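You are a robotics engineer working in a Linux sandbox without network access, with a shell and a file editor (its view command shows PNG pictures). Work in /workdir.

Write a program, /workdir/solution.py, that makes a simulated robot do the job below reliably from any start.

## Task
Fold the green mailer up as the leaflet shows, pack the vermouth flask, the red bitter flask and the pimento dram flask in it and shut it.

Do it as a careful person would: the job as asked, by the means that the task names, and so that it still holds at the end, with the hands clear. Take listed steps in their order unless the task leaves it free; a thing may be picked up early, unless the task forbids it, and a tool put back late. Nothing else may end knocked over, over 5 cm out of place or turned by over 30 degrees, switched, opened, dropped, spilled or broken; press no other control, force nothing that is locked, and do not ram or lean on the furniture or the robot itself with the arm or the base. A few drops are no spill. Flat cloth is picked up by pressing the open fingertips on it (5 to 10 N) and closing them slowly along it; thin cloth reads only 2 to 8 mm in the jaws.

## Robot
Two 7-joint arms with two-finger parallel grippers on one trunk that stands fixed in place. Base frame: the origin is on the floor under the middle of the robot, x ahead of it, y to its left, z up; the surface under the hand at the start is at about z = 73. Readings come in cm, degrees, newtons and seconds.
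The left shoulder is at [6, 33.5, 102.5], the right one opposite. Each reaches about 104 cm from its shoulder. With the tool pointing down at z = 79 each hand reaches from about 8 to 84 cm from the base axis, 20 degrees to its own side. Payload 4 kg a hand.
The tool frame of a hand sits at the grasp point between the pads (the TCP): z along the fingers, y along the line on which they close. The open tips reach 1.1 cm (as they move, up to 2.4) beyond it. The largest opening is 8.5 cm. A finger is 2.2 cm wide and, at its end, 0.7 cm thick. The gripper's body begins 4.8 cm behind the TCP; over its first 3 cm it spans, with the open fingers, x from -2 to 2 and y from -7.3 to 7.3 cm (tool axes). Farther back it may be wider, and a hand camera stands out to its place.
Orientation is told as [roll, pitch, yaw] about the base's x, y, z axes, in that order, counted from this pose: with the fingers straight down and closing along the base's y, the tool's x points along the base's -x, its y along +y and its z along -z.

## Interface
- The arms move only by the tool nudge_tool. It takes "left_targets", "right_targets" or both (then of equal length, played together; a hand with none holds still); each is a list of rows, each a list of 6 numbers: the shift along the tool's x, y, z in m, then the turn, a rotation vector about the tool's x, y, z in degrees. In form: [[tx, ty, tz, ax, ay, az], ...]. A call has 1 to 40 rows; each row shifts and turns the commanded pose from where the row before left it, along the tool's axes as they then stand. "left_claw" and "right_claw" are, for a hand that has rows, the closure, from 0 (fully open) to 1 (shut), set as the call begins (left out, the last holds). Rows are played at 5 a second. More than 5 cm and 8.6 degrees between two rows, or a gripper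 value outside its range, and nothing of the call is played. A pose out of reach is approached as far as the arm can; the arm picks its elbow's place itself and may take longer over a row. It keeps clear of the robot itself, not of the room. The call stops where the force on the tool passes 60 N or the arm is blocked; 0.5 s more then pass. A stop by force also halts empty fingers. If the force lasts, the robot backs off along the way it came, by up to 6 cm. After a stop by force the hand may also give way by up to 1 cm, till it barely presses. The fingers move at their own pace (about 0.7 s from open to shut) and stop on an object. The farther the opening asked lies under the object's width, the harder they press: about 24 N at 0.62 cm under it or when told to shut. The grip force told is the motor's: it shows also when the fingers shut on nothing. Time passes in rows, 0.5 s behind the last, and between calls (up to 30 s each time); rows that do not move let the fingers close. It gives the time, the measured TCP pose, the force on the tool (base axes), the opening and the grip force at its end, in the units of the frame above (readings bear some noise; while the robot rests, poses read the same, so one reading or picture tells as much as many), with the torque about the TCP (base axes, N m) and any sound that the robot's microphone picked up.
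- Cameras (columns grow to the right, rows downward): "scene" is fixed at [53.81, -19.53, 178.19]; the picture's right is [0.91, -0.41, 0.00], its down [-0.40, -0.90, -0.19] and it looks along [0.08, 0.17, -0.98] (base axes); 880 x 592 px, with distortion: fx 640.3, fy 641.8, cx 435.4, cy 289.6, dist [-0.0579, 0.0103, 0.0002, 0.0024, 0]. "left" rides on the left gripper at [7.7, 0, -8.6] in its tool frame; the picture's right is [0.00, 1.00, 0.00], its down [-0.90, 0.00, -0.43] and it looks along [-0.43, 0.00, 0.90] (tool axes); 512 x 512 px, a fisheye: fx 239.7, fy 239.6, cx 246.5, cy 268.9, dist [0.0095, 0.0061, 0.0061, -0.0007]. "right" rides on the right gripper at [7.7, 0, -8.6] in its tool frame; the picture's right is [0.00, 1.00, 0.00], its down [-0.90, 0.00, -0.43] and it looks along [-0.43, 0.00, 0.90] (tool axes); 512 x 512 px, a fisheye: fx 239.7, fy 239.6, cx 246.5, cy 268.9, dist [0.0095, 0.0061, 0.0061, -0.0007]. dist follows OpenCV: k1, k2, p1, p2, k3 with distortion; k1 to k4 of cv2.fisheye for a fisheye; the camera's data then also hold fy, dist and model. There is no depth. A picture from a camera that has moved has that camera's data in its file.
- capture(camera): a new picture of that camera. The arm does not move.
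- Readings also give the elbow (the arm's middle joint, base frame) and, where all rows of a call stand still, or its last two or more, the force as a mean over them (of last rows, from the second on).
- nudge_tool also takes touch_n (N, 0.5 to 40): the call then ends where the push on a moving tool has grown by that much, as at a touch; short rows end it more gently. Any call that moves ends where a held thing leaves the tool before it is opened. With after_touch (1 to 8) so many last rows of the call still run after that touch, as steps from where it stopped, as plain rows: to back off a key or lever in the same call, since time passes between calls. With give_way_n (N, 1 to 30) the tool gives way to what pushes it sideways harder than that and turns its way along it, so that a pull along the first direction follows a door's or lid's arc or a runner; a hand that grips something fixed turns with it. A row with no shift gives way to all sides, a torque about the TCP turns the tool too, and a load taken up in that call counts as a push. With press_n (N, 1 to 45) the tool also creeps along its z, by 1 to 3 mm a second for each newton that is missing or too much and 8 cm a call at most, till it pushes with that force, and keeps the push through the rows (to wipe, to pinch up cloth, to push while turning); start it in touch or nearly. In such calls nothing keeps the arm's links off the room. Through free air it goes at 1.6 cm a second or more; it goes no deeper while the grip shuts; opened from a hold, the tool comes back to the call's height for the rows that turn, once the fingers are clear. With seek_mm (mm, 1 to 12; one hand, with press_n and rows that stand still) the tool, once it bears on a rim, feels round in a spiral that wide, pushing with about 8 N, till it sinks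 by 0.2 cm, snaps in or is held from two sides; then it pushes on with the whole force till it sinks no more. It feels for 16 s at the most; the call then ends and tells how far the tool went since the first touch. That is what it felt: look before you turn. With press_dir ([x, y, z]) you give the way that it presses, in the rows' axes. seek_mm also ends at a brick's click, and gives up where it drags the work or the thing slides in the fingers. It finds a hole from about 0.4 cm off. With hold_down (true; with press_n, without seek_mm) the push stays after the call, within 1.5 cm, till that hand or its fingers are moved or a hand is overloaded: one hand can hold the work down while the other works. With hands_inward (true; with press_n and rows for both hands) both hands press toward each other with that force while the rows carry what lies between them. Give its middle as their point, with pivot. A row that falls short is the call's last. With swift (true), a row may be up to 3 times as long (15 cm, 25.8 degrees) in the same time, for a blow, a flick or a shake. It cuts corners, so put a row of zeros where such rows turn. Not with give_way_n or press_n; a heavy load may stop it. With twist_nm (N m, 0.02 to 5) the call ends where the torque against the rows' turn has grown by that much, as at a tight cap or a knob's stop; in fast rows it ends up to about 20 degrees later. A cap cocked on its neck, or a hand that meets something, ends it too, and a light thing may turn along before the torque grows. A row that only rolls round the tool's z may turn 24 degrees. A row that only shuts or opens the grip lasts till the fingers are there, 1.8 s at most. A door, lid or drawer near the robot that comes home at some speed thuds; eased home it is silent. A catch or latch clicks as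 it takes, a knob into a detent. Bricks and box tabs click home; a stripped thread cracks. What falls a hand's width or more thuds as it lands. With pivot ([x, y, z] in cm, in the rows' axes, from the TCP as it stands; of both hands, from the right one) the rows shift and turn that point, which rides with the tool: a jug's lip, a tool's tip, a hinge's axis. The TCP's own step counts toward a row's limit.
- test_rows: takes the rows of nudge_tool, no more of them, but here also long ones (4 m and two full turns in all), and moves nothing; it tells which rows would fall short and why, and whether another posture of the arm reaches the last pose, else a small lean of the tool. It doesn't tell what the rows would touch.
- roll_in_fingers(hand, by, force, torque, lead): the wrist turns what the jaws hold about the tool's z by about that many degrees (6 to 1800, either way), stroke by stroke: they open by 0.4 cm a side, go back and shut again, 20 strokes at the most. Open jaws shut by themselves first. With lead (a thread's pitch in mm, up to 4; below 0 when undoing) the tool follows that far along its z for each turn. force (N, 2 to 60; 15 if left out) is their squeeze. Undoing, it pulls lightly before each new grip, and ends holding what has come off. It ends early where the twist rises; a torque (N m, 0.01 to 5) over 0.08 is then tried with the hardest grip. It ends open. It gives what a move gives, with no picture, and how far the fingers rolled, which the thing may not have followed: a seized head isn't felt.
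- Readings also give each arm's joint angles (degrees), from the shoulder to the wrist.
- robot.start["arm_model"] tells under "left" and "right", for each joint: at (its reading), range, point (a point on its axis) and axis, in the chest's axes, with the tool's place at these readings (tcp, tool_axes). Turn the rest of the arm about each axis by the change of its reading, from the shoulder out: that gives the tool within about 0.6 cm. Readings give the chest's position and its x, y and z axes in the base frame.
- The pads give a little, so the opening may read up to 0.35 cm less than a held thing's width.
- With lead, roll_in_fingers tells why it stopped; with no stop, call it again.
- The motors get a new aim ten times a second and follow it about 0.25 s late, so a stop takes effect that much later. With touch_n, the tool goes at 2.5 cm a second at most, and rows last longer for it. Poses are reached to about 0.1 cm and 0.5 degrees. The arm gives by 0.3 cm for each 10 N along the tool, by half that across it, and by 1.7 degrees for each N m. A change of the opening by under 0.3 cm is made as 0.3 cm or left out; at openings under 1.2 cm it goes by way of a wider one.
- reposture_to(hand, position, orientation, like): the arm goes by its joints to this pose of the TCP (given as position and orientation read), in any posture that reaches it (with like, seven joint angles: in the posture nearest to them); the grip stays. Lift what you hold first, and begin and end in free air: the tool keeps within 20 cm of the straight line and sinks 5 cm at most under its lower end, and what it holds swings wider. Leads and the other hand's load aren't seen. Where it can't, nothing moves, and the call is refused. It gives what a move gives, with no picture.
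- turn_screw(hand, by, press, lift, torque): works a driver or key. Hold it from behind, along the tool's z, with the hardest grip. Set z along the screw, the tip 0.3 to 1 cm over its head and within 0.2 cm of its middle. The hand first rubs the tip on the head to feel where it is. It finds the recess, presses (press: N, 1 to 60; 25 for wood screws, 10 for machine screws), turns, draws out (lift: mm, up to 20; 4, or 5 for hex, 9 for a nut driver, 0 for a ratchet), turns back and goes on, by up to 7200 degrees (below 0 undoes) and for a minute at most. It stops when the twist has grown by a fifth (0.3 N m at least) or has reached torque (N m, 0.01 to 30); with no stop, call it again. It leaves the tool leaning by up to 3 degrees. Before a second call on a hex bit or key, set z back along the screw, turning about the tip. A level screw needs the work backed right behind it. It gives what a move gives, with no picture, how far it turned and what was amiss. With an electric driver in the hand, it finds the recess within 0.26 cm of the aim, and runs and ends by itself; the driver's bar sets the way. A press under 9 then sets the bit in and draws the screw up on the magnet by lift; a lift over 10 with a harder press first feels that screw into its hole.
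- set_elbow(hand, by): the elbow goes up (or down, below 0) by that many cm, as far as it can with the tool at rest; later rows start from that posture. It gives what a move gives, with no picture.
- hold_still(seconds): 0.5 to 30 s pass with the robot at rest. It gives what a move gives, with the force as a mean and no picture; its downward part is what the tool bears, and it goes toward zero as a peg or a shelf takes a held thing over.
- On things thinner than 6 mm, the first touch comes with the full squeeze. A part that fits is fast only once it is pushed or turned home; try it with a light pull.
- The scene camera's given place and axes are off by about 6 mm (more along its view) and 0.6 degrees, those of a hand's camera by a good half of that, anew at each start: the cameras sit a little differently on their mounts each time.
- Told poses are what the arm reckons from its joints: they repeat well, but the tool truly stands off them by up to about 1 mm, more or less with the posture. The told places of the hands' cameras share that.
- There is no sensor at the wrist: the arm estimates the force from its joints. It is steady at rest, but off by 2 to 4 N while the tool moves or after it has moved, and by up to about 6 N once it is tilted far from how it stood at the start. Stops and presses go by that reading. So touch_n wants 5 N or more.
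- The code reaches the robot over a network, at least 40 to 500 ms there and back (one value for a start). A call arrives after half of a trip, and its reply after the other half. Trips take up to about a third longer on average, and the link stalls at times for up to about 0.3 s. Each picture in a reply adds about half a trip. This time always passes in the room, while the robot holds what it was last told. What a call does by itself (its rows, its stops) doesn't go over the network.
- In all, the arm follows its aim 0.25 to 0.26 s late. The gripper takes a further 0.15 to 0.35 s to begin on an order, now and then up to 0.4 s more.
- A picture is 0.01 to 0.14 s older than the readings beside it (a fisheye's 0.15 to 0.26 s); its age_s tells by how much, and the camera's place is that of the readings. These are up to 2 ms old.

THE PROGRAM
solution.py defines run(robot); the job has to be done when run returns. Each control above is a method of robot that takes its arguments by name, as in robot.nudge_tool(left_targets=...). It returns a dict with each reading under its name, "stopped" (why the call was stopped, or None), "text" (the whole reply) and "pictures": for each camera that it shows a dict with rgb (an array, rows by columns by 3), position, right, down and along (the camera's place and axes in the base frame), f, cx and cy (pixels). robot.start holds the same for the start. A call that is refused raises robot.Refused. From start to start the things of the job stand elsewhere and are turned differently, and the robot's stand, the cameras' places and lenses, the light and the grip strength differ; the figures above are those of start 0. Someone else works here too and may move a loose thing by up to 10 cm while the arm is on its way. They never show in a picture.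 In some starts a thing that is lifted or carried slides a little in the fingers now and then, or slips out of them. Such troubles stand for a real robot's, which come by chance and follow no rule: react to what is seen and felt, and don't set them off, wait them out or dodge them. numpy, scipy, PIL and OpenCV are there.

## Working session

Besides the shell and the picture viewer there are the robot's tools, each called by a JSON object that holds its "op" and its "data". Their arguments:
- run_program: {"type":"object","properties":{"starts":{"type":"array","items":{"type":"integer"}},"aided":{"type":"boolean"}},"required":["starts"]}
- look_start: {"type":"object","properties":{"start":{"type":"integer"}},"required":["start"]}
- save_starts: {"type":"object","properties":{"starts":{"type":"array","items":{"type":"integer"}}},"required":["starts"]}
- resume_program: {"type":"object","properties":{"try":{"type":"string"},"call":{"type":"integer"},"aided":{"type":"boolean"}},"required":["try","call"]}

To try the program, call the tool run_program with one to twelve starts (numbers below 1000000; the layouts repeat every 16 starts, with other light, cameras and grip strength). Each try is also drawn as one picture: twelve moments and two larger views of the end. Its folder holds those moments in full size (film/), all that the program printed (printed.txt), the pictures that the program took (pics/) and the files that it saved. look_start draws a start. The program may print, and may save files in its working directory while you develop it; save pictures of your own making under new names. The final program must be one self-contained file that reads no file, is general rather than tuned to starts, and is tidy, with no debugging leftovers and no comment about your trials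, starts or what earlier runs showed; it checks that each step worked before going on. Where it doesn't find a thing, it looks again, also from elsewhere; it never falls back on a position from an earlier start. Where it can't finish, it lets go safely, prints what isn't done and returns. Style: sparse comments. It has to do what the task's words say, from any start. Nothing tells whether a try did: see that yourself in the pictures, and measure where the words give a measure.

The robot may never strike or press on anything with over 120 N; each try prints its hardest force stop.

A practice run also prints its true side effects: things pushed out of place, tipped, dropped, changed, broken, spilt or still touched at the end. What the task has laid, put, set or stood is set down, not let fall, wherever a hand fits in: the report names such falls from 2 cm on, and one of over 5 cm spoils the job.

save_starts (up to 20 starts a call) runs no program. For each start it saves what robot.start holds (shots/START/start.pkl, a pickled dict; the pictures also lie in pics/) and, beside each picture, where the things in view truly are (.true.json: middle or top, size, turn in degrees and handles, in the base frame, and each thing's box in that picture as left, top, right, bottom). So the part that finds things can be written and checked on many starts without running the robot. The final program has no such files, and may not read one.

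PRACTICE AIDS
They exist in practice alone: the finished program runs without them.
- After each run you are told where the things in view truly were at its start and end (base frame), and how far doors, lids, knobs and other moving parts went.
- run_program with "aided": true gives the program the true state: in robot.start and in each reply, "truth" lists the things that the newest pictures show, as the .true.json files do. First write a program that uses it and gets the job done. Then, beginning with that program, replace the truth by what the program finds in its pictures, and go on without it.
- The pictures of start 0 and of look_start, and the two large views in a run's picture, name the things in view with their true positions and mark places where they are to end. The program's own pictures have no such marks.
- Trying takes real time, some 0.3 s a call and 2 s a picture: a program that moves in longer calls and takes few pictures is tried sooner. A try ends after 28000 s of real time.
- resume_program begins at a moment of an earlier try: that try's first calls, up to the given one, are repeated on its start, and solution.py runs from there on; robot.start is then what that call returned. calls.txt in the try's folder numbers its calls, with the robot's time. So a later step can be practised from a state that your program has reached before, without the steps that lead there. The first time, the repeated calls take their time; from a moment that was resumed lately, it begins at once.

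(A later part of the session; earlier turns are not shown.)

```bash
cd /workdir; for k in 0 8; do echo "--- $k"; awk '/==== step 6/,/==== step 7/' runs/041_start$k/log.txt | awk '/raise_side/,/NONE/' | cut -c1-150 | tail -32; done;  for k in 0 8; do echo "--- $k"; awk '/==== step 8/,/NONE/' runs/041_start$k/log.txt | cut -c1-200 | head -78; done
```

```text
--- 0
246 raise_side:1188 l -12.0,0.0,11.2 f-3,0,-1 w0.0 | lo=86 lt=6 li=6 
247 lift_side:1198 |  
248 lift_side:1199 l -18.6,-1.7,22.7 f-2,-1,-1 w0.0 | lo=45 
249 unpin:787 r 3.5,-0.9,2.9 f5,-4,18 w0.0 |  
250 unpin:788 r 24.4,-3.7,21.8 f-1,-1,1 w0.0 | lt=1 li=1 
## look n=253 t=467 sup 0.96 err 0.04,-0.03,-0.4 lo 46/45
254 pin_base:792 r 5.5,-2.0,15.0 f0,-1,-0 w0.0 |  
255 pin:778 r 3.5,-1.0,3.3 f-0,-1,1 w0.0 |  
256 pin:779 r 3.5,-1.0,2.8 f10,-8,35 w0.0 |  
## look n=259 t=476 sup 0.85 err 0.03,-0.09,-0.3 
260 raise_side:1187 l -23.7,0.0,5.9 f-2,-0,-1 w0.0 |  
261 raise_side:1188 l -14.1,0.0,11.2 f-2,-1,-0 w0.0 | lo=77 
262 roll_side:1225 l -13.5,0.0,9.5 f-2,-0,-2 w5.2 | lo=87 lt=4 
263 roll_side:1233 l -8.5,0.0,6.8 f0,-0,3 w5.2 | lo=90 lt=75 li=12 
264 roll_side:1237 l -9.6,0.0,7.5 f-1,-2,1 w3.0 | li=8 
265 roll_side:1238 l -8.7,0.1,6.7 f-3,-1,5 w3.0 | lt=100 li=18 
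266 snap_tabs:1243 l -8.7,0.0,3.5 f2,-0,-0 w3.0 | li=59 
267 snap_tabs:1245 l -9.7,0.0,4.1 f-3,-1,0 w0.9 g24 | lbe=90 lt=72 li=108 
268 snap_tabs:1248 l -9.6,0.0,4.1 f-5,-7,21 w0.9 g24 |  
269 snap_tabs:1248 l -9.6,0.1,3.9 f-7,-8,28 w1.0 g24 | lt=81 li=100  heard: click, click
270 snap_tabs:1250 l -9.2,0.0,3.6 f-3,-0,1 w1.8 |  
271 snap_tabs:1253 l -9.4,0.1,3.6 f-0,-0,1 w2.6 |  
272 snap_tabs:1254 l -9.4,0.1,11.7 f-1,-0,-1 w2.6 |  
273 snap_tabs:1255 l -9.5,-0.1,8.7 f-1,-1,1 w0.0 |  
274 snap_tabs:1256 l -9.3,0.0,8.1 f-3,-7,34 w0.0 | lt=94 li=86 
275 snap_tabs:1257 | F=89 
276 snap_tabs:1258 l -9.3,0.0,8.1 f-1,-3,18 w0.0 |  
277 finish_side:1270 l -18.9,-1.6,21.7 f-1,-2,0 w0.0 |  
278 unpin:787 r 3.5,-0.8,2.8 f4,-2,16 w0.0 |  
279 unpin:788 r 24.5,-3.7,21.8 f0,-1,0 w0.0 |  
## look n=282 t=510 sup 0.96 err 0.01,-0.05,-0.6 B 88/? lo 90/90 lt 55/93 li 45/86
==== step 7 from call 282 [-55, 80, -98, 90, 43, 68, 164] [-58, 56, -87, 124, 51, 23, 125]
--- 8
258 lift_side:1198 |  
259 lift_side:1199 l -20.6,-1.5,22.5 f0,1,0 w0.0 | lo=46 li=1 
260 unpin:787 r 3.6,-1.0,2.8 f4,-1,17 w0.0 |  
261 unpin:788 r 22.5,-3.2,21.9 f2,3,0 w0.0 | lt=1 
## look n=264 t=496 sup 0.96 err 0.17,-0.01,1.1 lo 47/46
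265 pin_base:792 r 5.3,-2.2,14.9 f2,1,1 w0.0 |  
266 pin:778 r 3.5,-1.0,3.3 f0,2,1 w0.0 |  
267 pin:779 r 3.5,-1.0,2.8 f12,-4,35 w0.0 |  
## look n=270 t=506 sup 0.85 err 0.09,-0.06,1.1 
271 raise_side:1187 l -23.6,-0.0,5.9 f-0,1,-1 w0.0 |  
272 raise_side:1188 l -14.1,-0.0,11.1 f0,1,0 w0.0 | lo=77 
273 roll_side:1225 l -13.4,-0.1,9.5 f-1,1,0 w5.2 | lo=87 lt=4 
274 roll_side:1233 l -8.6,-0.1,6.7 f1,2,2 w5.2 | lo=90 lt=74 li=12 
275 roll_side:1237 l -9.7,-0.1,7.4 f-0,3,3 w3.1 | li=9 
276 roll_side:1238 l -8.7,-0.0,6.6 f-1,1,5 w3.1 | lt=99 li=17 
277 snap_tabs:1243 l -8.9,-0.1,3.5 f3,1,1 w3.1 | li=58 
278 snap_tabs:1245 l -9.7,-0.0,3.9 f-2,5,-7 w0.9 g36 | lt=71 li=109 
279 snap_tabs:1248 l -9.7,-0.0,3.9 f-4,0,22 w0.9 g36 |  
280 snap_tabs:1248 l -9.7,-0.0,3.9 f-5,-3,36 w0.9 g36 |  
281 snap_tabs:1248 l -9.7,-0.0,3.7 f-6,-4,46 w0.9 g36 | lt=81 li=100  heard: click, click
282 snap_tabs:1250 l -9.3,-0.1,3.6 f-0,0,2 w1.7 | lbe=90 
283 snap_tabs:1253 l -9.5,-0.1,3.6 f0,1,3 w2.6 |  
284 snap_tabs:1254 l -9.5,-0.1,11.6 f0,2,-0 w2.6 |  
285 snap_tabs:1255 l -9.4,-0.1,8.8 f2,3,1 w0.0 |  
286 snap_tabs:1256 l -9.4,-0.1,8.1 f-3,-2,35 w0.0 | lt=94 li=86 
287 snap_tabs:1257 |  
288 snap_tabs:1258 l -9.4,-0.0,8.1 f0,0,12 w0.0 |  
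289 finish_side:1270 l -20.9,-1.4,22.2 f0,0,-0 w0.0 |  
290 unpin:787 r 3.5,-0.9,2.8 f6,-0,16 w0.0 |  
291 unpin:788 r 22.5,-3.0,21.9 f1,1,1 w0.0 |  
## look n=294 t=541 sup 0.96 err 0.13,-0.08,-0.1 B 89/? lbe 94/90 lo 89/90 lt 55/93 li 45/87
==== step 7 from call 294 [-82, 81, -106, 114, 43, 66, 156] [-48, 53, -87, 128, 57, 20, 114]
--- 0
==== step 8 from call 362 [-55, 80, -98, 90, 43, 68, 164] [-59, 54, -87, 124, 46, 23, 129]
363 pin_wall:1277 r 10.5,-2.6,8.5 f1,-1,1 w0.0 |  
364 pin_wall:1279 r 10.5,-2.6,7.6 f6,-4,21 w0.0 |  
## look n=367 t=630 sup 0.95 err 0.08,-0.01,-0.6 
368 fold_wing:1289 l -14.0,9.1,11.2 f-1,-2,-1 w0.0 |  
369 fold_wing:1291 l -8.2,4.0,11.2 f-5,-3,-2 w0.0 | lw=161 
370 fold_wing:1292 |  
371 fold_wing:1293 l -18.5,-2.0,22.7 f-0,0,1 w0.0 | lw=94 
372 unpin:787 r 10.5,-2.6,7.8 f1,-1,6 w0.0 |  
373 unpin:788 r 24.6,-3.7,22.4 f-0,-1,0 w0.0 |  
## look n=376 t=649 sup 0.96 err 0.04,-0.04,-0.5 lw 95/94
==== step 9 from call 376 [-52, 88, -112, 91, 56, 77, 153] [-58, 54, -87, 123, 47, 24, 128]
377 pin_wall:1277 l -10.5,-2.6,8.7 f-2,-0,-1 w0.0 |  
378 pin_wall:1279 l -10.5,-2.5,7.7 f-0,-7,22 w0.0 |  
## look n=381 t=654 sup 0.96 err 0.06,-0.01,-0.6 
382 fold_wing:1289 r 14.0,9.3,11.2 f-1,-0,0 w0.0 |  
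383 fold_wing:1291 r 8.3,4.1,11.2 f2,-3,-0 w0.0 | rw=158 
384 fold_wing:1292 |  
385 fold_wing:1293 r 24.8,-3.7,22.7 f-0,-2,1 w0.0 | rw=93 
386 unpin:787 l -10.5,-2.5,7.8 f-1,-2,6 w0.0 |  
387 unpin:788 l -18.5,-1.8,22.5 f0,-1,-2 w0.0 |  
## look n=390 t=673 sup 0.96 err 0.08,-0.00,-0.5 li 90/86 rw 91/93
==== step 10 from call 390 [-52, 87, -111, 91, 55, 77, 154] [-59, 55, -87, 123, 46, 23, 129]
391 pin_wall:1277 l -10.5,-2.5,8.5 f-2,-1,0 w0.0 |  
392 pin_wall:1279 l -10.5,-2.5,7.7 f-1,-6,22 w0.0 |  
## look n=395 t=678 sup 0.96 err 0.08,0.03,-0.6 li 90/86
396 fold_tuck:1314 r 7.8,6.4,20.8 f-0,-1,2 w5.1 |  
397 fold_tuck:1316 r 7.6,6.3,20.8 f-1,-1,5 w0.3 g20 |  
398 fold_tuck:1317 r 7.1,2.3,15.0 f-8,-10,2 w1.1 g24 | L=20 T=92 box(56.7,7.3,73.2 y-86 t0) V(56.3,13.1,74.4 y-86 t0) R(57.0,1.7,74.4 y-88 t0) P(56.7,7.4,74.4 y-87 t0) 
399 fold_tuck:1318 |  
400 fold_tuck:1319 r 7.6,2.7,18.2 f-4,-1,-1 w0.3 g19 | L=10 T=62 box(55.9,6.7,73.2 y-91 t0) V(56.0,12.6,74.4 y-90 t0) R(55.8,1.1,74.4 y-93 t0) P(56.0,6.9,74.4 y-91 t0) 
401 fold_tuck:1320 r 7.7,2.7,18.3 f0,-0,-1 w2.1 | T=54 
402 fold_tuck:1321 r 24.8,-3.8,22.7 f-0,-0,1 w2.1 |  
403 unpin:787 l -10.5,-2.3,7.8 f0,1,5 w0.0 |  
404 unpin:788 l -18.5,-2.0,22.3 f-2,-1,-1 w0.0 | box(55.5,7.5,73.1 y-90 t0) V(55.6,13.3,74.4 y-90 t0) R(55.5,1.8,74.4 y-92 t0) P(55.6,7.6,74.4 y-91 t0) 
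## look n=407 t=706 sup 0.93 err 0.03,-0.08,-0.6 T 53/54 li 90/85
==== step 11 from call 407 [-52, 86, -109, 91, 53, 76, 155] [-59, 56, -88, 123, 49, 25, 127]
408 pin_wall:1277 l -10.6,-2.5,8.5 f-2,-0,0 w0.0 |  
409 pin_wall:1279 l -10.6,-2.5,7.7 f-2,-5,22 w0.0 |  
## look n=412 t=710 sup 0.97 err 0.07,-0.02,-0.7 li 90/85
413 shut_lid:1341 r 2.0,1.2,15.9 f1,-0,-1 w8.5 |  
414 shut_lid:1342 r 2.0,-5.0,12.9 f2,3,1 w8.5 | L=45 
415 shut_lid:1344 l -10.5,-2.6,7.8 f-1,-2,6 w0.0 |  
416 shut_lid:1345 l -16.6,-2.7,10.6 f-2,-0,-2 w0.0 |  
417 shut_lid:1346 l -17.0,7.6,10.2 f-2,-1,-0 w0.0 |   [-21, 104, -139, 41, 83, 115, 175] [24, 53, -37, 69, 32, 68, 28] left hand out of reach, approached as far as the arm can: row 4 (row 4: joint 7 a
>> shut the lid: the left hand fell short
418 withdraw:749 r 1.9,-5.0,19.8 f1,0,-1 w8.5 | L=24 box(54.4,7.2,73.1 y-93 t0) V(54.8,13.1,74.4 y-93 t0) R(54.2,1.6,74.4 y-95 t0) P(54.5,7.4,74.4 y-94 t0) 
419 withdraw:753 r 2.0,-5.0,25.0 f2,1,-1 w8.5 |  
420 rest_upright:737 r 22.6,-9.2,24.5 f0,0,0 w8.5 |  
421 rest_upright:738 r 24.4,-7.9,22.7 f1,-0,0 w8.5 |  
422 withdraw:749 l -17.8,7.8,11.1 f-2,-1,-1 w0.0 |   [-20, 104, -144, 40, 88, 118, 176] [-59, 54, -86, 123, 44, 22, 132] left hand out of reach, approached as far as the arm can: row 1 (row 1: joint 6
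423 withdraw:753 l -17.9,7.8,25.0 f-1,-1,0 w0.0 |  
424 withdraw:756 l -18.3,-0.9,22.7 f0,-1,-1 w0.0 |  
## look n=427 t=733 sup 0.94 err -0.00,0.07,-0.7 L 27/24 li 90/85
428 pin_wall:1277 l -10.4,-2.5,8.6 f-2,-0,-1 w0.0 |  
429 pin_wall:1279 l -10.6,-2.5,7.7 f-1,-5,23 w0.0 |  
## look n=432 t=738 sup 0.95 err 0.05,0.11,-0.9 li 90/85
433 shut_lid:1341 r 2.0,-1.3,15.4 f1,0,0 w8.5 |  
434 shut_lid:1342 r 1.9,-4.9,13.1 f1,3,2 w8.5 | L=44 
435 shut_lid:1344 l -10.5,-2.5,7.8 f-1,-0,7 w0.0 |  
436 shut_lid:1345 l -16.6,-2.6,10.6 f-1,1,-1 w0.0 |  
437 shut_lid:1346 l -17.0,7.0,10.2 f-1,-1,-1 w0.0 |   [-22, 104, -135, 43, 79, 114, 176] [26, 51, -34, 71, 28, 66, 26] left hand out of reach, approached as far as the arm can: row 4 (row 4: joint 7 a
>> shut the lid: the left hand fell short
438 withdraw:749 r 2.0,-5.0,20.0 f-0,0,-0 w8.5 | L=24 box(53.3,7.1,73.1 y-97 t0) V(54.1,13.0,74.4 y-97 t0) R(52.8,1.5,74.4 y-99 t0) P(53.5,7.3,74.4 y-97 t0) 
439 withdraw:753 r 2.0,-5.0,25.0 f1,-0,-1 w8.5 |  
440 rest_upright:737 r 22.8,-6.9,24.3 f0,0,-0 w8.5 |  
441 rest_upright:738 r 24.6,-5.5,22.6 f1,-0,1 w8.5 |  
442 withdraw:749 l -18.0,7.2,11.3 f-2,-1,-2 w0.0 |   [-20, 104, -142, 42, 85, 117, 175] [-59, 51, -84, 124, 37, 20, 138] left hand out of reach, approached as far as the arm can: row 1 (row 1: joint 6
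443 withdraw:753 l -18.1,7.3,25.0 f-2,-0,-0 w0.0 |  
444 withdraw:756 l -18.4,-0.8,22.7 f-0,0,-0 w0.0 |  
## look n=447 t=761 sup 0.96 err 0.02,0.04,-0.6 L 27/24 li 90/85
448 pin_wall:1277 l -10.5,-2.6,8.6 f-2,-2,-0 w0.0 |  
449 pin_wall:1279 l -10.5,-2.6,7.7 f-1,-5,22 w0.0 |  
## look n=452 t=765 sup 0.94 err 0.04,0.08,-0.7 lt 90/94 li 90/85
453 shut_lid:1341 r 1.9,-1.3,15.3 f-0,1,1 w8.5 |  
454 shut_lid:1342 r 2.0,-5.0,12.9 f-1,3,1 w8.5 | L=45 
455 shut_lid:1344 l -10.5,-2.6,7.8 f-2,-1,6 w0.0 |  
456 shut_lid:1345 l -16.5,-2.6,10.6 f-1,1,-0 w0.0 |  
--- 8
==== step 8 from call 373 [-82, 81, -106, 114, 43, 66, 156] [-48, 52, -88, 128, 54, 20, 118]
374 pin_wall:1277 r 10.5,-2.6,8.6 f1,3,1 w0.0 |  
375 pin_wall:1279 r 10.4,-2.6,7.6 f5,-1,22 w0.0 |  
## look n=378 t=659 sup 0.95 err 0.10,-0.02,-0.2 
379 fold_wing:1289 l -14.0,9.2,11.1 f1,2,2 w0.0 |  
380 fold_wing:1291 l -8.3,4.0,11.2 f-1,-2,-0 w0.0 | lw=161 
381 fold_wing:1292 |  
382 fold_wing:1293 l -20.6,-1.5,22.7 f2,-1,-1 w0.0 | lw=94 
383 unpin:787 r 10.5,-2.5,7.8 f1,3,5 w0.0 |  
384 unpin:788 r 22.7,-2.8,22.4 f1,3,0 w0.0 |  
## look n=387 t=678 sup 0.95 err 0.12,-0.02,-0.0 lw 93/94
==== step 9 from call 387 [-82, 80, -107, 114, 42, 66, 156] [-48, 53, -88, 128, 55, 21, 117]
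388 pin_wall:1277 l -10.6,-2.6,8.6 f0,2,0 w0.0 |  
389 pin_wall:1279 l -10.6,-2.6,7.6 f-2,-4,22 w0.0 |  
## look n=392 t=683 sup 0.96 err 0.10,0.01,-0.1 
393 fold_wing:1289 r 14.0,9.1,11.2 f3,2,2 w0.0 |  
394 fold_wing:1291 r 8.3,4.0,11.2 f4,1,3 w0.0 | rw=161 
395 fold_wing:1292 |  
396 fold_wing:1293 r 22.7,-3.0,22.7 f2,3,0 w0.0 | rw=94 
397 unpin:787 l -10.6,-2.6,7.8 f0,1,4 w0.0 |  
398 unpin:788 l -20.6,-1.4,22.6 f2,0,-1 w0.0 |  
## look n=401 t=702 sup 0.96 err 0.12,0.04,-0.3 rw 93/94
==== step 10 from call 401 [-83, 79, -105, 114, 41, 65, 157] [-48, 53, -89, 128, 55, 21, 117]
402 pin_wall:1277 l -10.5,-2.5,8.5 f-1,1,-0 w0.0 |  
403 pin_wall:1279 l -10.5,-2.5,7.6 f-1,-3,21 w0.0 |  
## look n=406 t=707 sup 0.96 err 0.12,0.06,-0.3 
407 fold_tuck:1314 r 7.7,6.3,20.8 f3,2,2 w5.1 |  
408 fold_tuck:1316 r 7.7,6.2,20.8 f-0,3,2 w0.3 g31 |  
409 fold_tuck:1317 r 7.2,2.0,14.9 f-3,-6,1 w0.9 g36 | L=22 T=94 box(45.5,14.6,73.3 y-78 t1) V(44.4,20.0,74.5 y-77 t1) R(46.9,9.0,74.5 y-78 t1) P(45.8,14.5,74.5 y-78 t1) 
410 fold_tuck:1318 |  
411 fold_tuck:1319 r 7.6,2.7,18.3 f-3,4,1 w0.3 g31 | L=10 T=62 box(44.8,14.0,73.2 y-82 t1) V(44.1,19.4,74.5 y-81 t1) R(45.8,8.3,74.5 y-82 t1) P(45.1,13.9,74.5 y-82 t1) 
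412 fold_tuck:1320 r 7.5,2.7,18.3 f3,3,-0 w2.1 | T=55 
413 fold_tuck:1321 r 22.9,-3.0,22.8 f2,1,1 w2.1 |  
414 unpin:787 l -10.4,-2.3,7.8 f0,4,4 w0.0 |  
415 unpin:788 l -20.6,-1.7,22.5 f1,-0,-1 w0.0 | box(44.6,14.4,73.1 y-82 t0) 
## look n=418 t=736 sup 0.86 err 0.05,0.03,0.8 T 92/55 li 90/85
==== step 11 from call 418 [-83, 78, -104, 114, 40, 64, 158] [-48, 60, -95, 128, 66, 28, 106]
419 pin_wall:1277 l -10.6,-2.5,8.6 f1,1,-2 w0.0 |  
420 pin_wall:1279 l -10.5,-2.5,7.6 f0,-3,23 w0.0 |  
## look n=423 t=741 sup 0.93 err 0.06,0.05,0.6 T 92/55 li 90/85
424 shut_lid:1341 r 1.9,1.2,15.6 f-2,1,1 w8.5 |  
425 shut_lid:1342 r 2.0,-5.0,13.0 f-1,1,4 w8.5 | L=44 
426 shut_lid:1344 l -10.4,-2.6,7.8 f1,-0,2 w0.0 |  
427 shut_lid:1345 l -16.5,-2.6,10.8 f1,0,-3 w0.0 |  
428 shut_lid:1346 l 0.8,9.4,5.3 f1,3,-0 w0.0 | B=91 
429 shut_lid:1347 l 0.8,8.2,5.3 f-1,0,1 w0.0 |  
430 shut_lid:1349 r 2.0,-4.3,14.2 f1,1,1 w6.8 | L=41 box(43.8,14.2,73.1 y-84 t0) V(43.3,19.7,74.4 y-83 t0) R(44.7,8.4,74.4 y-84 t0) P(44.2,14.1,74.4 y-84 t0) 
431 shut_lid:1349 r 2.0,-3.5,15.4 f1,3,8 w6.3 g34 | L=30 T=65 box(43.1,14.3,73.1 y-83 t0) V(42.5,19.9,74.4 y-82 t0) R(44.1,8.5,74.4 y-83 t0) P(43.4,14.2,74.4 y-83 t0) 
432 shut_lid:1351 r 1.4,-2.6,11.1 f7,-20,39 w6.2 g36 | F=91 L=80 T=82 box(43.8,15.1,76.4 y-83 t34) V(45.0,20.8,76.7 y-83 t34) R(46.3,9.4,76.7 y-84 t34) P(45.6,15.1,76.7 y-84 t34) 
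433 shut_lid:1353 r 1.7,-6.3,8.5 f1,-2,5 w5.1 | L=90 T=-28 box(45.4,15.2,73.1 y-81 t0) V(45.9,21.0,74.4 y-81 t0) R(47.8,9.4,74.4 y-81 t0) P(46.8,15.2,74.4 y-81 t0) LEFT
434 shut_lid:1353 r 1.8,-5.8,8.4 f-1,-9,5 w5.2 | box(45.8,15.2,73.1 y-80 t0) V(46.3,21.1,74.4 y-81 t0) R(48.3,9.5,74.4 y-80 t0) P(47.3,15.3,74.4 y-80 t0) 
435 shut_lid:1354 r 1.7,-5.9,8.4 f-0,-2,4 w5.0 |  TOUCH
>> shut the lid: a hand was stopped in row 4 (right hand): the force on the tool changed by as much as was asked; the commanded pose now lies on the row's line, as far along as the tool got
436 withdraw:749 r 1.7,-4.7,15.1 f-1,0,1 w5.0 | L=55 T=-5 LEFT
437 withdraw:749 r 1.7,-4.8,15.4 f-0,2,1 w5.0 |  
438 withdraw:753 r 1.8,-4.9,25.1 f1,1,3 w5.0 |  
439 rest_upright:737 r 20.4,-8.2,24.3 f-1,1,2 w5.0 |  
440 rest_upright:738 r 22.4,-6.8,22.6 f-1,1,0 w5.0 |  
441 withdraw:749 l -3.9,11.6,9.9 f2,1,0 w0.0 |  
442 withdraw:753 l -3.8,11.6,25.0 f1,1,-0 w0.0 |  
443 withdraw:756 l -20.6,-0.5,22.5 f1,0,0 w0.0 |  
## look n=446 t=778 sup 0.89 err -0.05,0.02,0.3 L 55/54 T 92/-5 li 90/85
447 shut_lid:1341 r 1.9,-5.1,12.8 f-0,1,2 w8.5 |  
448 shut_lid:1342 r 2.0,-5.5,12.2 f-1,1,1 w8.5 |  
449 shut_lid:1346 l 0.9,9.4,5.3 f-0,3,0 w0.0 |  
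450 shut_lid:1347 l 0.9,8.2,5.4 f1,2,-1 w0.0 |  
451 shut_lid:1349 r 2.0,-5.1,13.1 f-1,1,-0 w6.7 |  
452 shut_lid:1349 r 2.0,-4.6,13.8 f-2,0,-0 w5.0 |  
453 shut_lid:1351 r 1.7,-2.6,8.6 f0,-14,3 w5.2 | B=89 L=91 T=-73 box(46.7,15.7,73.1 y-81 t0) V(47.2,21.7,74.4 y-82 t0) R(49.1,10.0,74.4 y-81 t0) P(48.2,15.8,74.4 y-81 t0) 
454 shut_lid:1353 r 2.0,-5.2,8.5 f2,0,4 w5.0 | B=91 L=88 T=-67 box(45.9,15.4,73.1 y-81 t0) V(46.4,21.4,74.4 y-82 t0) R(48.3,9.6,74.4 y-80 t0) P(47.3,15.5,74.4 y-81 t0) 
455 shut_lid:1354 r 2.0,-5.2,8.2 f4,-1,14 w5.2 |  
456 shut_lid:1355 l -17.2,11.0,13.4 f1,2,-0 w0.0 |  
457 shut_lid:1356 r 2.1,-5.1,14.6 f0,2,2 w5.0 | L=55 T=-28 LEFT
458 shut_lid:1356 r 22.9,-8.5,22.6 f2,1,0 w5.0 |  
459 shut_lid:1357 l -19.9,-1.4,22.7 f1,2,-0 w0.0 |  
## look n=462 t=808 sup 0.79 err -0.05,0.02,0.3 L 57/54 T 92/-28 li 90/85
463 shut_lid:1341 r 2.0,-5.1,12.7 f-1,-0,2 w8.5 |  
464 shut_lid:1342 r 2.0,-5.8,12.0 f0,1,2 w8.5 |  
```

```bash
cd /workdir; awk '/def fold_tuck/,/# -------.* the whole/' dev/p4_job.v034; for d in runs/034_start2 runs/034_start0 runs/034_start14; do echo "--- $d"; awk '/==== step 10/,/NONE/' $d/log.txt | sed -E 's/ [VRP]\([^)]*\)//g' | cut -c1-170 | head -36; done
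```

```text
    def fold_tuck(self, attempt):
        """Turns the tuck over in a pinch from the side, then creases it between the jaws."""
        arms, side_on = self.arms, lean(RIGHT, 72, CAM_IN[RIGHT])
        self.pin_wall(LEFT)
        crease = self.lid_top()

        def pinching(angle, x=5.4):
            point, turn = tip((x, 0, 2.9), side_on, 0.3)
            return crease + rot(X, angle) @ point, rot(X, angle) @ turn

        def astride(width, z):
            return tip((2, crease[1] + 0.2 - width / 2, z), CAM_IN[RIGHT], width)

        if self.box["tuck"] < 45:
            start = self.box["back"] + self.box["lid"] + self.box["tuck"] - 90
            arms.travel(RIGHT, [tip((20, 0, 19), lean(RIGHT, 65, rot(Z, -45) @ CAM_FRONT)),
                                pinching(start, 16), pinching(start)], 5.1)
            arms.move(RIGHT, [pinching(start)] * 4, 0)
            arms.move(RIGHT, [pinching(a) for a in np.linspace(start, 122, 17)])
            arms.wait(4)
            arms.move(RIGHT, [pinching(a) for a in np.linspace(115, 75, 6)])
            arms.move(RIGHT, [pinching(75)] * 3, 2.1)
            arms.travel(RIGHT, [pinching(75, 18)])
        arms.travel(RIGHT, [tip((18, 0, 24), lean(RIGHT, 30, rot(Z, -45) @ CAM_FRONT)),
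                            astride(3.8, 24), astride(3.8, 20)], 3.8)
        arms.move(RIGHT, [astride(3.8, 16.5), astride(3.8, 14), astride(2.6, 13.2)])
        arms.move(RIGHT, [astride(2.6, 13.2), astride(2.6, 13.2), astride(1.4, 13)], 2.6)
        arms.move(RIGHT, [astride(1.4, 13)] + [astride(0.7, 13)] * 3, 0)
        arms.wait(6)
        arms.move(RIGHT, [astride(0.7, 13.5), astride(4, 14.5), astride(JAWS, 14.6), astride(JAWS, 14.6)], JAWS)
        self.rest(RIGHT, astride(JAWS, 25), tip((18, 0, 25), CAM_IN[RIGHT]))
        self.unpin_wall(LEFT)

    def shut_lid(self, attempt):
        """The far finger swings the lid down while the near one steers the tuck in."""
        arms, hinge = self.arms, np.array([2, 6.05, 5.65])

        def on_lid(angle, tilt, width, radius=9.0):
            point = hinge + rot(X, angle) @ (0, 0.15, radius) - rot(X, tilt) @ Y * width / 2
            return tip(point, rot(X, tilt) @ CAM_IN[RIGHT], width)

        def swinging(angles):
            return [on_lid(a, np.interp(a, (30, 60), (0, 22)), JAWS) for a in angles]

        self.pin_wall(LEFT)
        start = self.box["back"] + self.box["lid"] - 90
        entry = swinging([start - 6])[0]
        arms.travel(RIGHT, [tip((18, 0, 25), CAM_IN[RIGHT]), shifted(entry, 9 * Z), entry], JAWS)
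        arms.move(RIGHT, swinging(np.linspace(start, max(start, 50), 8)))
        self.unpin_wall(LEFT)
        arms.move(RIGHT, swinging((55, 60)))
        for width in (4.5, 3.2):
            arms.move(RIGHT, [on_lid(60, 22, width)] * 2, width)
        arms.move(RIGHT, [on_lid(a, a - 38, 3.2) for a in (64, 68, 73)])
        arms.move(RIGHT, [on_lid(73, 35, 5)] * 2, 5)
        arms.move(RIGHT, [on_lid(74, 10, 5), on_lid(76, -5, 5), on_lid(84, -12, 5)])
        arms.move(RIGHT, [on_lid(84, -12, w) for w in (3, 1, 0)] + [on_lid(85, 0, 0, 9.5)], 0)
        arms.move(RIGHT, [on_lid(91, 0, 0, 9.5)])
        arms.press(RIGHT, arms.pose(RIGHT), (35, 42, 45)[attempt], rows=8)
        arms.wait(2)
        arms.let_up(RIGHT)
        self.rest(RIGHT, *(shifted(arms.pose(RIGHT), z * Z) for z in (1, 3, 6, 16)))

    # ------------------------------------------------------------ the whole
--- runs/034_start2
==== step 10 from call 391 [-77, 91, -118, 114, 52, 76, 143] [-48, 53, -90, 128, 56, 22, 116]
392 pin_wall:1256 l -10.6,-2.4,8.4 f0,1,0 w0.0 |  
393 pin_wall:1258 l -10.6,-2.6,7.7 f1,-3,22 w0.0 |  
## look n=396 t=696 sup 0.88 err 0.18,0.14,-0.3 ri 90/86
397 fold_tuck:1296 r 7.7,6.4,20.9 f0,0,-2 w5.1 |  
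398 fold_tuck:1298 r 7.7,6.4,20.8 f-1,-0,-1 w0.3 g21 |  
399 fold_tuck:1299 r 7.5,2.5,15.3 f-5,-9,1 w0.8 g26 | L=18 T=94 box(48.3,13.6,73.1 y-94 t0) 
400 fold_tuck:1300 |  
401 fold_tuck:1301 r 7.6,2.8,18.0 f-6,-0,-2 w0.3 g21 | L=9 T=67 box(47.8,13.5,73.2 y-96 t0) 
402 fold_tuck:1302 r 7.7,2.8,18.0 f0,-0,-1 w2.1 | T=58 
403 fold_tuck:1303 r 20.3,2.8,18.1 f-0,-1,-3 w2.1 | T=54 
404 fold_tuck:1304 r 2.0,4.5,22.3 f2,0,0 w3.8 |  
405 fold_tuck:1306 r 1.9,5.1,15.9 f2,-3,2 w3.8 | T=135 
406 fold_tuck:1307 r 1.9,5.8,15.7 f2,-2,3 w2.6 | T=149 
407 fold_tuck:1308 r 2.0,6.1,15.6 f3,-1,2 w1.0 g22 | T=172 
408 fold_tuck:1309 |  
409 fold_tuck:1310 r 2.0,2.2,15.8 f1,1,0 w8.5 | T=103 
410 fold_tuck:1311 r 23.3,-0.4,22.6 f1,-0,-2 w8.5 |  
411 unpin:787 l -10.5,-2.5,7.8 f2,1,4 w0.0 |  
412 unpin:788 l -19.0,-9.6,22.6 f-0,0,-0 w0.0 |  
## look n=415 t=746 sup 0.96 err 0.19,0.08,-0.4 T 100/103 ri 90/86
==== step 11 from call 415 [-77, 90, -118, 114, 52, 76, 144] [-48, 50, -86, 128, 45, 17, 127]
416 pin_wall:1256 l -10.5,-2.6,8.4 f-0,0,1 w0.0 |  
417 pin_wall:1258 l -10.7,-2.6,7.7 f-0,-6,22 w0.0 |  
## look n=420 t=750 sup 0.95 err 0.20,0.15,-0.3 ri 90/86
421 shut_lid:1328 r 2.0,1.6,15.9 f2,-1,0 w8.5 |  
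422 shut_lid:1329 r 2.0,-5.1,11.6 f2,3,0 w8.5 | L=46 
423 unpin:787 l -10.6,-2.6,7.8 f-1,-2,6 w0.0 |  
424 unpin:788 l -19.7,-9.4,22.5 f-1,0,0 w0.0 | B=91 
425 shut_lid:1331 r 2.0,-6.0,9.8 f1,-0,2 w8.5 | L=55 box(47.4,13.5,73.1 y-97 t0) 
426 shut_lid:1333 r 2.0,-4.5,11.5 f1,2,-0 w4.6 | 
427 shut_lid:1333 r 2.0,-4.0,11.8 f0,-0,1 w3.3 | T=120 
428 shut_lid:1334 r 2.0,-5.2,9.4 f1,-0,1 w3.2 | L=69 
429 shut_lid:1335 r 2.1,-5.7,8.8 f0,1,2 w5.0 | L=66 T=109 box(46.4,13.6,73.1 y-98 t0) 
430 shut_lid:1336 r 1.9,-4.7,9.9 f1,2,6 w5.1 | L=74 T=102 box(45.9,13.6,73.1 y-98 t0) 
431 shut_lid:1337 r 1.5,-2.5,10.6 f2,0,2 w0.0 | box(48.5,13.8,73.1 y-97 t0) LEFT
--- runs/034_start0
--- runs/034_start14
==== step 10 from call 380 [-88, 82, -108, 112, 40, 71, 161] [-41, 48, -86, 130, 68, 16, 98]
381 pin_wall:1256 l -10.6,-2.5,8.4 f1,1,-0 w0.0 |  
382 pin_wall:1258 l -10.5,-2.5,7.6 f1,-1,22 w0.0 |  
## look n=385 t=870 sup 0.95 err 0.09,0.07,-0.4 rw 91/97
386 fold_tuck:1296 r 7.7,6.5,20.7 f-1,-0,2 w5.1 |  
387 fold_tuck:1298 r 7.7,6.5,20.8 f-0,-1,2 w0.3 g33 |  
388 fold_tuck:1299 r 7.3,2.3,15.1 f-5,-8,4 w0.6 g36 | L=21 T=95 box(44.4,18.1,73.1 y-76 t0) 
389 fold_tuck:1300 |  
390 fold_tuck:1301 r 7.5,2.8,18.0 f-10,1,1 w0.3 g32 | L=10 T=66 box(44.0,17.7,73.1 y-78 t0) 
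391 fold_tuck:1302 r 7.6,2.8,18.0 f-4,0,1 w2.1 | T=56 
392 fold_tuck:1303 r 20.4,2.8,18.1 f-5,2,2 w2.1 |  
393 fold_tuck:1304 r 2.0,4.7,22.3 f-0,2,-3 w3.8 |  
394 fold_tuck:1306 r 2.0,5.1,15.7 f-2,-2,2 w3.8 | T=135 
395 fold_tuck:1307 r 2.0,5.7,15.6 f-4,-1,3 w2.5 | T=151 
396 fold_tuck:1308 r 2.2,6.1,15.5 f1,-1,5 w0.9 g36 | L=7 T=172 box(43.6,17.7,73.2 y-80 t0) 
397 fold_tuck:1309 |  
398 fold_tuck:1310 r 2.0,2.3,15.8 f-0,2,-3 w8.5 | T=103 
399 fold_tuck:1311 r 21.9,-5.7,22.8 f-2,2,1 w8.5 |  
400 unpin:787 l -10.5,-2.3,7.8 f2,4,3 w0.0 | 
401 unpin:788 l -21.3,-1.3,22.5 f1,2,-2 w0.0 |  
## look n=404 t=926 sup 0.92 err 0.05,0.06,-0.1 T 101/103 lt 90/95 li 90/85 rw 91/97
==== step 11 from call 404 [-88, 81, -106, 111, 39, 71, 162] [-41, 51, -89, 130, 74, 20, 92]
405 drag_by_wall:842 l -18.8,-5.7,17.1 f1,2,-2 w3.4 |   left hand out of reach, approached as far as the arm can: row 5 (row 5: joint 4 at its end (1 is at the shoulder);
>> move the mailer: the left hand fell short
406 withdraw:748 l -18.8,-5.7,17.1 f1,1,-2 w4.9 |  
407 withdraw:749 l -20.5,-7.9,23.3 f1,1,-2 w4.9 |  
408 withdraw:753 l -20.5,-8.0,25.0 f1,1,-2 w4.9 |  
409 withdraw:756 l -21.1,-0.7,22.6 f1,3,-3 w4.9 |  
## look n=412 t=939 sup 0.92 err 0.06,0.07,-0.1 lt 90/95 li 90/85 rw 91/97
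413 drag_by_wall:842 l -18.7,-5.6,17.2 f2,2,-2 w3.4 |   left hand out of reach, approached as far as the arm can: row 5 (row 5: joint 4 at its end (1 is at the shoulder);
>> move the mailer: the left hand fell short
414 withdraw:748 l -18.7,-5.6,17.2 f2,2,-2 w4.9 |  
415 withdraw:749 l -20.5,-7.9,23.6 f2,3,-3 w4.9 |  
416 withdraw:753 l -20.4,-7.9,25.0 f2,2,-3 w4.9 |  
417 withdraw:756 l -21.1,-0.7,22.6 f1,2,-1 w4.9 |  
## look n=420 t=951 sup 0.93 err 0.05,0.07,-0.1 lt 90/95 li 90/85 rw 91/97
```

```bash
cd /workdir; cat dev/x.py dev/x_base.py; tail -40 runs/028_start1/log.txt | cut -c1-200; tail -25 runs/027_start1/log.txt | cut -c1-200
```

```text
import sys
D='/workdir/dev/'
src=''.join(open(D+f).read() for f in ('p1_geom.py','p3_arms.py','x_base.py'))+sys.stdin.read()
compile(src,'s','exec');open('/workdir/solution.py','w').write(src)

TRUE={'F':'front wall','B':'back wall','L':'lid','T':'tuck flap','lw':'left lid wing','rw':'right lid wing','lt':'left wall top','rt':'right wall top','lo':'left outer wall','ro':'right outer wall'}
class G(Arms):
    def __init__(s,robot):
        super().__init__(robot);s.log=open('log.txt','w');s.T={};s.note(robot.start);s.cap('scene');s.frame()
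    def frame(s):
        m=s.box();s.origin,s.turn=np.array([*m['centre'][:2],TABLE]),rot(Z,m['yaw'])
    def box(s):
        w=s.T.get('green mailer front wall')
        if not w: return s.T['green mailer']
        a=-np.array(w['axis']);return dict(centre=np.array(w['pivot'])+5.9*np.cross(Z,a),yaw=math.degrees(math.atan2(a[1],a[0])))
    def P(s,*a): print(*a,file=s.log,flush=True)
    def note(s,r):
        s.T.update({x['name']:x for x in r.get('truth',[])});return super().note(r)
    def cap(s,c):
        r=s.robot.capture(camera=c);s.T.update({x['name']:x for x in r.get('truth',[])})
    def say(s,tag,hands=(1,)):
        r=s.reply;o='%s t=%.1f'%(tag,r['time'])
        for h in hands: o+=' %s %.1f,%.1f,%.1f f%.0f,%.0f,%.0f w%.1f'%(SIDE[h][0],*s.local(s.measured(h))[0],*(s.turn.T@s.reading(h,'ft_force')),s.width(h))
        m=s.box();R=rot(Z,m['yaw'])
        o+=' | box %.1f,%.1f y%.0f '%(*(s.turn.T@(np.array(m['centre'])-s.origin))[:2],m['yaw'])+' '.join('%s=%g'%(k,s.T['green mailer '+v]['now']) for k,v in list(TRUE.items())[:6] if 'green mailer '+v in s.T)
        for k,t in s.T.items():
            if 'flask' in k:
                p=R.T@(np.array(t['centre'])-m['centre'])
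                if abs(p[0])<9: o+=' %s%.1f,%.1f'%(k[0].upper(),*p[:2])
        s.P(o,(r.get('stopped') or '')[:30],*[l for l in r['text'].split('\n') if l.startswith('heard')])
    def lift(s,h=1):
        p=s.local(s.measured(h))
        for z in (1.5,3,9):
            s.move(h,[shifted(p,z*Z)]);s.say('up%g'%z)
        s.wait(2);s.cap('scene');s.say('end')
1 cap scene  box 43.1,16.8,73.1 -90 t0 F=90 B=89 L=-1 lo=90 ro=90 lt=94 rt=94 li=86 ri=86 lw=98 rw=94
2  t=425 r 1.99,4.32,22.36 f-0,-0,-0 w3.8 | box 0.0,0.0,0.1 -90 t0 F=90 B=89 L=-1 T=71 lo=90 lt=94 rt=94 li=86 ri=86 lw=98 rw=94 
3 ridge t=426 r 1.96,4.34,16.41 f-2,-1,4 w3.8 | F=90 B=90 L=4 T=135 lo=90 lt=94 rt=94 li=86 ri=86 lw=98 rw=94 
4 ridge t=427 r 2.04,4.95,15.74 f0,-2,5 w3.8 | F=90 B=90 L=2 T=144 lo=90 lt=94 rt=94 li=86 ri=86 lw=98 rw=94 
5 close t=429 r 2.03,5.00,15.75 f1,-2,5 w2.6 | F=90 B=90 L=-1 T=148 lo=90 lt=94 rt=94 li=86 ri=86 lw=98 rw=94 
6 ridge t=430 r 2.06,5.51,15.49 f1,-2,4 w2.6 | F=90 B=89 L=-2 T=153 lo=90 lt=94 rt=94 li=86 ri=86 lw=98 rw=94 
7 close t=432 r 1.99,5.60,15.55 f-1,-1,0 w1.2 | box 0.0,0.0,0.2 -90 t0 F=90 B=89 T=167 lo=90 lt=94 rt=94 li=86 ri=86 lw=98 rw=94 
8 pinch t=434 r 2.04,5.86,15.49 f-1,-2,1 w0.9 | box 0.1,0.0,0.1 -90 t0 F=90 B=89 T=172 lo=90 lt=94 rt=94 li=86 ri=86 lw=98 rw=94 
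9 wait t=440 l -10.41,-2.44,7.62 f-1,-2,23 w0.0 r 2.04,5.86,15.49 f-1,-2,1 w0.9 | F=90 B=89 T=172 lo=90 lt=94 rt=94 li=86 ri=86 lw=98 rw=94 
10 open t=442 r 2.00,2.10,15.70 f0,0,0 w8.5 | F=90 B=91 L=1 T=104 lo=90 lt=94 rt=94 li=86 ri=86 lw=98 rw=94 
11 lid t=444 r 2.02,-2.52,14.69 f-0,4,2 w8.5 | F=90 B=91 L=26 T=103 lo=90 lt=94 rt=94 li=86 ri=86 lw=98 rw=94 
12 lid t=446 r 1.96,-5.94,9.74 f-1,1,2 w8.5 | F=90 L=56 T=103 lo=90 ro=90 lt=94 rt=94 li=86 ri=86 lw=98 rw=94 
13 cap scene  F=90 L=56 T=103 lo=90 ro=90 lt=94 rt=94 li=86 ri=86 lw=98 rw=94
14 close t=447 r 1.97,-5.06,10.98 f1,-2,2 w6.0 | F=90 L=56 T=103 lo=90 ro=90 lt=94 rt=94 li=86 ri=86 lw=98 rw=94 
15 close t=448 r 1.99,-4.48,11.49 f-0,-1,2 w4.5 | F=90 L=56 T=103 lo=90 ro=90 lt=94 rt=94 li=86 ri=86 lw=98 rw=94 
16 close t=450 r 1.98,-4.16,11.73 f1,-1,2 w3.7 | F=90 L=56 T=103 lo=90 ro=90 lt=94 rt=94 li=86 ri=86 lw=98 rw=94 
17 close t=451 r 1.98,-3.91,11.94 f-1,1,1 w3.2 | F=90 L=56 T=113 lo=90 ro=90 lt=94 rt=94 li=86 ri=86 lw=98 rw=94 
18 cap right  F=90 L=56 T=113 lfe=90 lo=90 lt=94 rt=94 li=86 ri=86 lw=98 rw=94
19 in t=453 r 1.96,-5.00,9.56 f-0,1,4 w3.2 | F=90 L=69 T=114 lfe=90 lo=90 lt=94 rt=94 li=86 ri=86 lw=108 rw=94 
20 open t=454 r 1.98,-5.68,8.73 f0,2,2 w5.1 | F=90 L=69 T=103 lfe=90 lo=90 lt=94 rt=94 li=86 ri=86 lw=108 rw=94 
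21 down t=456 r 1.91,-4.47,10.31 f3,3,13 w5.2 | F=90 L=72 T=103 lfe=90 lo=90 lt=95 rt=94 li=85 ri=86 lw=114 rw=94 
22 down t=458 r 1.89,-4.36,8.91 f0,8,9 w5.4 | box 0.3,-0.8,0.2 -94 t0 F=90 L=74 T=103 lfe=90 lo=90 lt=95 rt=94 li=85 ri=86 lw=117 rw=94 
23 down t=458 r 1.84,-4.50,8.15 f0,6,7 w5.5 | box 0.3,-0.8,0.1 -94 t0 F=90 L=74 T=103 lfe=90 lo=90 lt=95 rt=94 li=85 ri=86 lw=116 rw=94 
24 cap right  F=90 L=74 T=103 lo=90 ro=90 lt=95 rt=94 li=85 ri=86 lw=116 rw=94
25 wait t=465 l -10.43,-2.55,7.57 f-3,-3,22 w0.0 r 1.84,-4.52,8.16 f0,6,7 w5.5 | F=90 L=74 T=103 lo=90 ro=90 lt=95 rt=94 li=85 ri=86 lw=115 rw=94 
26 up t=466 r 1.87,-5.08,9.52 f-0,-1,2 w5.3 | F=90 L=73 T=103 lo=90 ro=90 lt=95 rt=94 li=85 ri=86 lw=106 rw=94 
27 up t=468 r 1.97,-5.01,14.37 f-1,1,-0 w5.0 | F=90 B=91 L=51 T=103 lo=90 lt=95 rt=94 li=85 ri=86 lw=98 rw=94 
28 unhold t=469 l -10.43,-2.52,7.79 f0,2,4 w0.0 | box 0.3,-0.8,0.2 -94 t0 F=90 B=91 L=51 T=103 lo=90 lt=95 rt=94 li=85 ri=86 lw=98 rw=94 
29 unhold t=470 l -20.39,-4.60,15.50 f-1,4,-3 w0.0 | box 0.2,-0.9,0.2 -94 t0 F=90 B=91 L=50 T=103 ro=90 lt=94 rt=94 li=85 ri=86 lw=98 rw=94 
30  t=474 r 21.99,-9.96,18.37 f-1,-0,1 w5.0 | box 1.4,-1.9,0.1 -95 t0 F=90 L=45 T=103 lo=90 ro=90 lt=94 rt=94 li=85 ri=86 lw=98 rw=94 
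31 cap scene  F=90 L=45 T=103 lo=90 ro=90 lt=94 rt=94 li=85 ri=86 lw=98 rw=94
27 rel t=420 r 19.80,-0.13,11.80 f-2,2,0 w0.0 | box -0.1,0.2,0.1 -90 t0 F=90 lfe=90 lbe=90 lo=90 ro=90 lt=94 rt=94 li=86 ri=86 lw=98 rw=94 
28 cap scene  F=90 lfe=90 lbe=90 lo=90 ro=90 lt=94 rt=94 li=86 ri=86 lw=98 rw=94
29  t=425 r 1.97,3.61,14.98 f-0,-0,1 w8.5 | F=90 L=-1 T=71 lfe=90 lbe=90 lo=90 lt=94 rt=94 li=86 lw=98 rw=94 
30 lid t=427 r 2.02,-2.38,14.21 f-1,3,3 w8.5 | box -0.0,0.1,0.1 -90 t0 F=90 L=27 T=71 lfe=90 lbe=90 lo=90 lt=94 rt=94 li=86 lw=98 rw=94 
31 lid t=429 r 1.99,-5.29,9.60 f-1,3,2 w8.5 | F=90 L=54 T=71 lfe=90 lbe=90 lo=90 lt=94 rt=94 li=86 lw=98 rw=94 
32 cap scene  F=90 L=54 T=71 lfe=90 lbe=90 lo=90 lt=94 rt=94 li=86 lw=98 rw=94
33 close t=430 r 1.98,-5.00,10.45 f-1,1,2 w7.1 | F=90 L=54 T=71 lfe=90 lbe=90 lo=90 lt=94 rt=94 li=86 lw=98 rw=94 
34 close t=432 r 2.02,-4.12,11.41 f1,3,6 w6.2 | F=90 L=49 T=76 lfe=90 lbe=90 lo=90 lt=94 rt=94 li=86 lw=98 rw=94 
35 close t=433 r 2.01,-3.47,12.05 f-1,5,8 w5.8 | F=90 L=44 T=84 lfe=90 lbe=90 lo=90 lt=94 rt=94 li=86 lw=98 rw=94 
36 close t=434 r 2.01,-3.26,12.28 f-2,5,6 w5.7 | F=90 L=42 T=86 lfe=90 lbe=90 lo=90 lt=94 rt=94 li=86 lw=98 rw=94 
37 cap right  F=90 L=42 T=86 lfe=90 lo=90 ro=90 lt=94 rt=94 li=86 ri=86 lw=98 rw=94
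38 in t=436 r 1.98,-4.41,10.32 f2,2,11 w5.7 | F=90 L=53 T=86 lfe=90 lo=90 ro=90 lt=94 rt=94 li=86 ri=86 lw=98 rw=94 
39 open t=437 r 2.00,-4.71,9.84 f2,3,12 w5.8 | F=90 L=56 T=83 lfe=90 lo=90 ro=90 lt=94 rt=94 li=86 ri=86 lw=98 rw=94 
40 down t=439 r 1.93,-5.34,10.77 f7,-12,19 w5.3 | box -0.3,0.8,0.1 -88 t0 F=90 L=80 T=-17 lfe=90 lo=90 ro=90 lt=95 rt=94 li=85 ri=86 lw=129 rw=94 
41 down t=441 r 1.94,-5.24,10.65 f14,-14,42 w5.6 | F=90 L=81 T=-18 lfe=90 lo=90 ro=90 lt=95 rt=94 li=85 ri=86 lw=133 rw=94 
42 down t=442 r 1.93,-5.27,10.51 f18,-17,49 w5.5 | F=90 L=81 T=-19 lfe=90 lo=90 ro=90 lt=95 rt=94 li=85 ri=86 lw=144 rw=94 
43 cap right  F=90 L=82 T=-20 lfe=90 lbe=89 lo=89 lt=95 rt=94 li=85 ri=86 lw=140 rw=94
44 wait t=449 l -10.84,-2.12,7.55 f-7,0,23 w0.0 r 1.90,-5.28,10.20 f16,-15,44 w5.7 | F=90 L=83 T=-20 lfe=90 lbe=90 lo=89 lt=95 rt=94 li=85 ri=86 lw=140 rw=94 
45 up t=450 r 1.93,-5.30,10.43 f9,-10,21 w5.3 | F=90 L=83 T=-23 lfe=90 lbe=89 lo=90 lt=95 rt=94 li=85 ri=86 lw=141 rw=94 
46 up t=451 r 2.00,-4.64,14.07 f-2,0,1 w4.8 | box -0.2,1.0,0.2 -87 t0 F=90 B=90 L=60 T=-3 lfe=90 lbe=90 lo=90 lt=94 rt=94 li=85 lw=99 rw=94 LEFT
47 up+ t=452 r 2.07,-4.55,14.33 f-1,-1,0 w5.0 | F=90 B=90 L=58 T=-2 lfe=90 lbe=90 lo=90 lt=94 rt=94 li=85 lw=98 rw=94 
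48 unhold t=453 l -10.53,-2.27,7.80 f-1,5,1 w0.0 | box -0.2,0.8,0.2 -87 t0 F=90 B=90 L=57 T=-2 lfe=90 lbe=90 lo=90 lt=94 rt=94 li=85 lw=98 rw=94 
49 unhold t=454 l -20.50,-4.51,15.57 f-1,1,-2 w0.0 | box -0.2,0.7,0.1 -87 t0 F=90 B=90 L=57 T=-2 lfe=90 ro=90 lt=94 rt=94 li=85 ri=86 lw=98 rw=94 
50  t=457 r 22.02,-9.97,18.42 f-2,-0,1 w5.0 | box 1.8,-0.8,0.1 -88 t0 L=51 T=1 lfe=90 lbe=90 lo=90 ro=90 lt=94 rt=94 li=85 ri=86 lw=98 rw=94 
51 cap scene  L=51 T=1 lfe=90 lbe=90 lo=90 ro=90 lt=94 rt=94 li=85 ri=86 lw=98 rw=94
```

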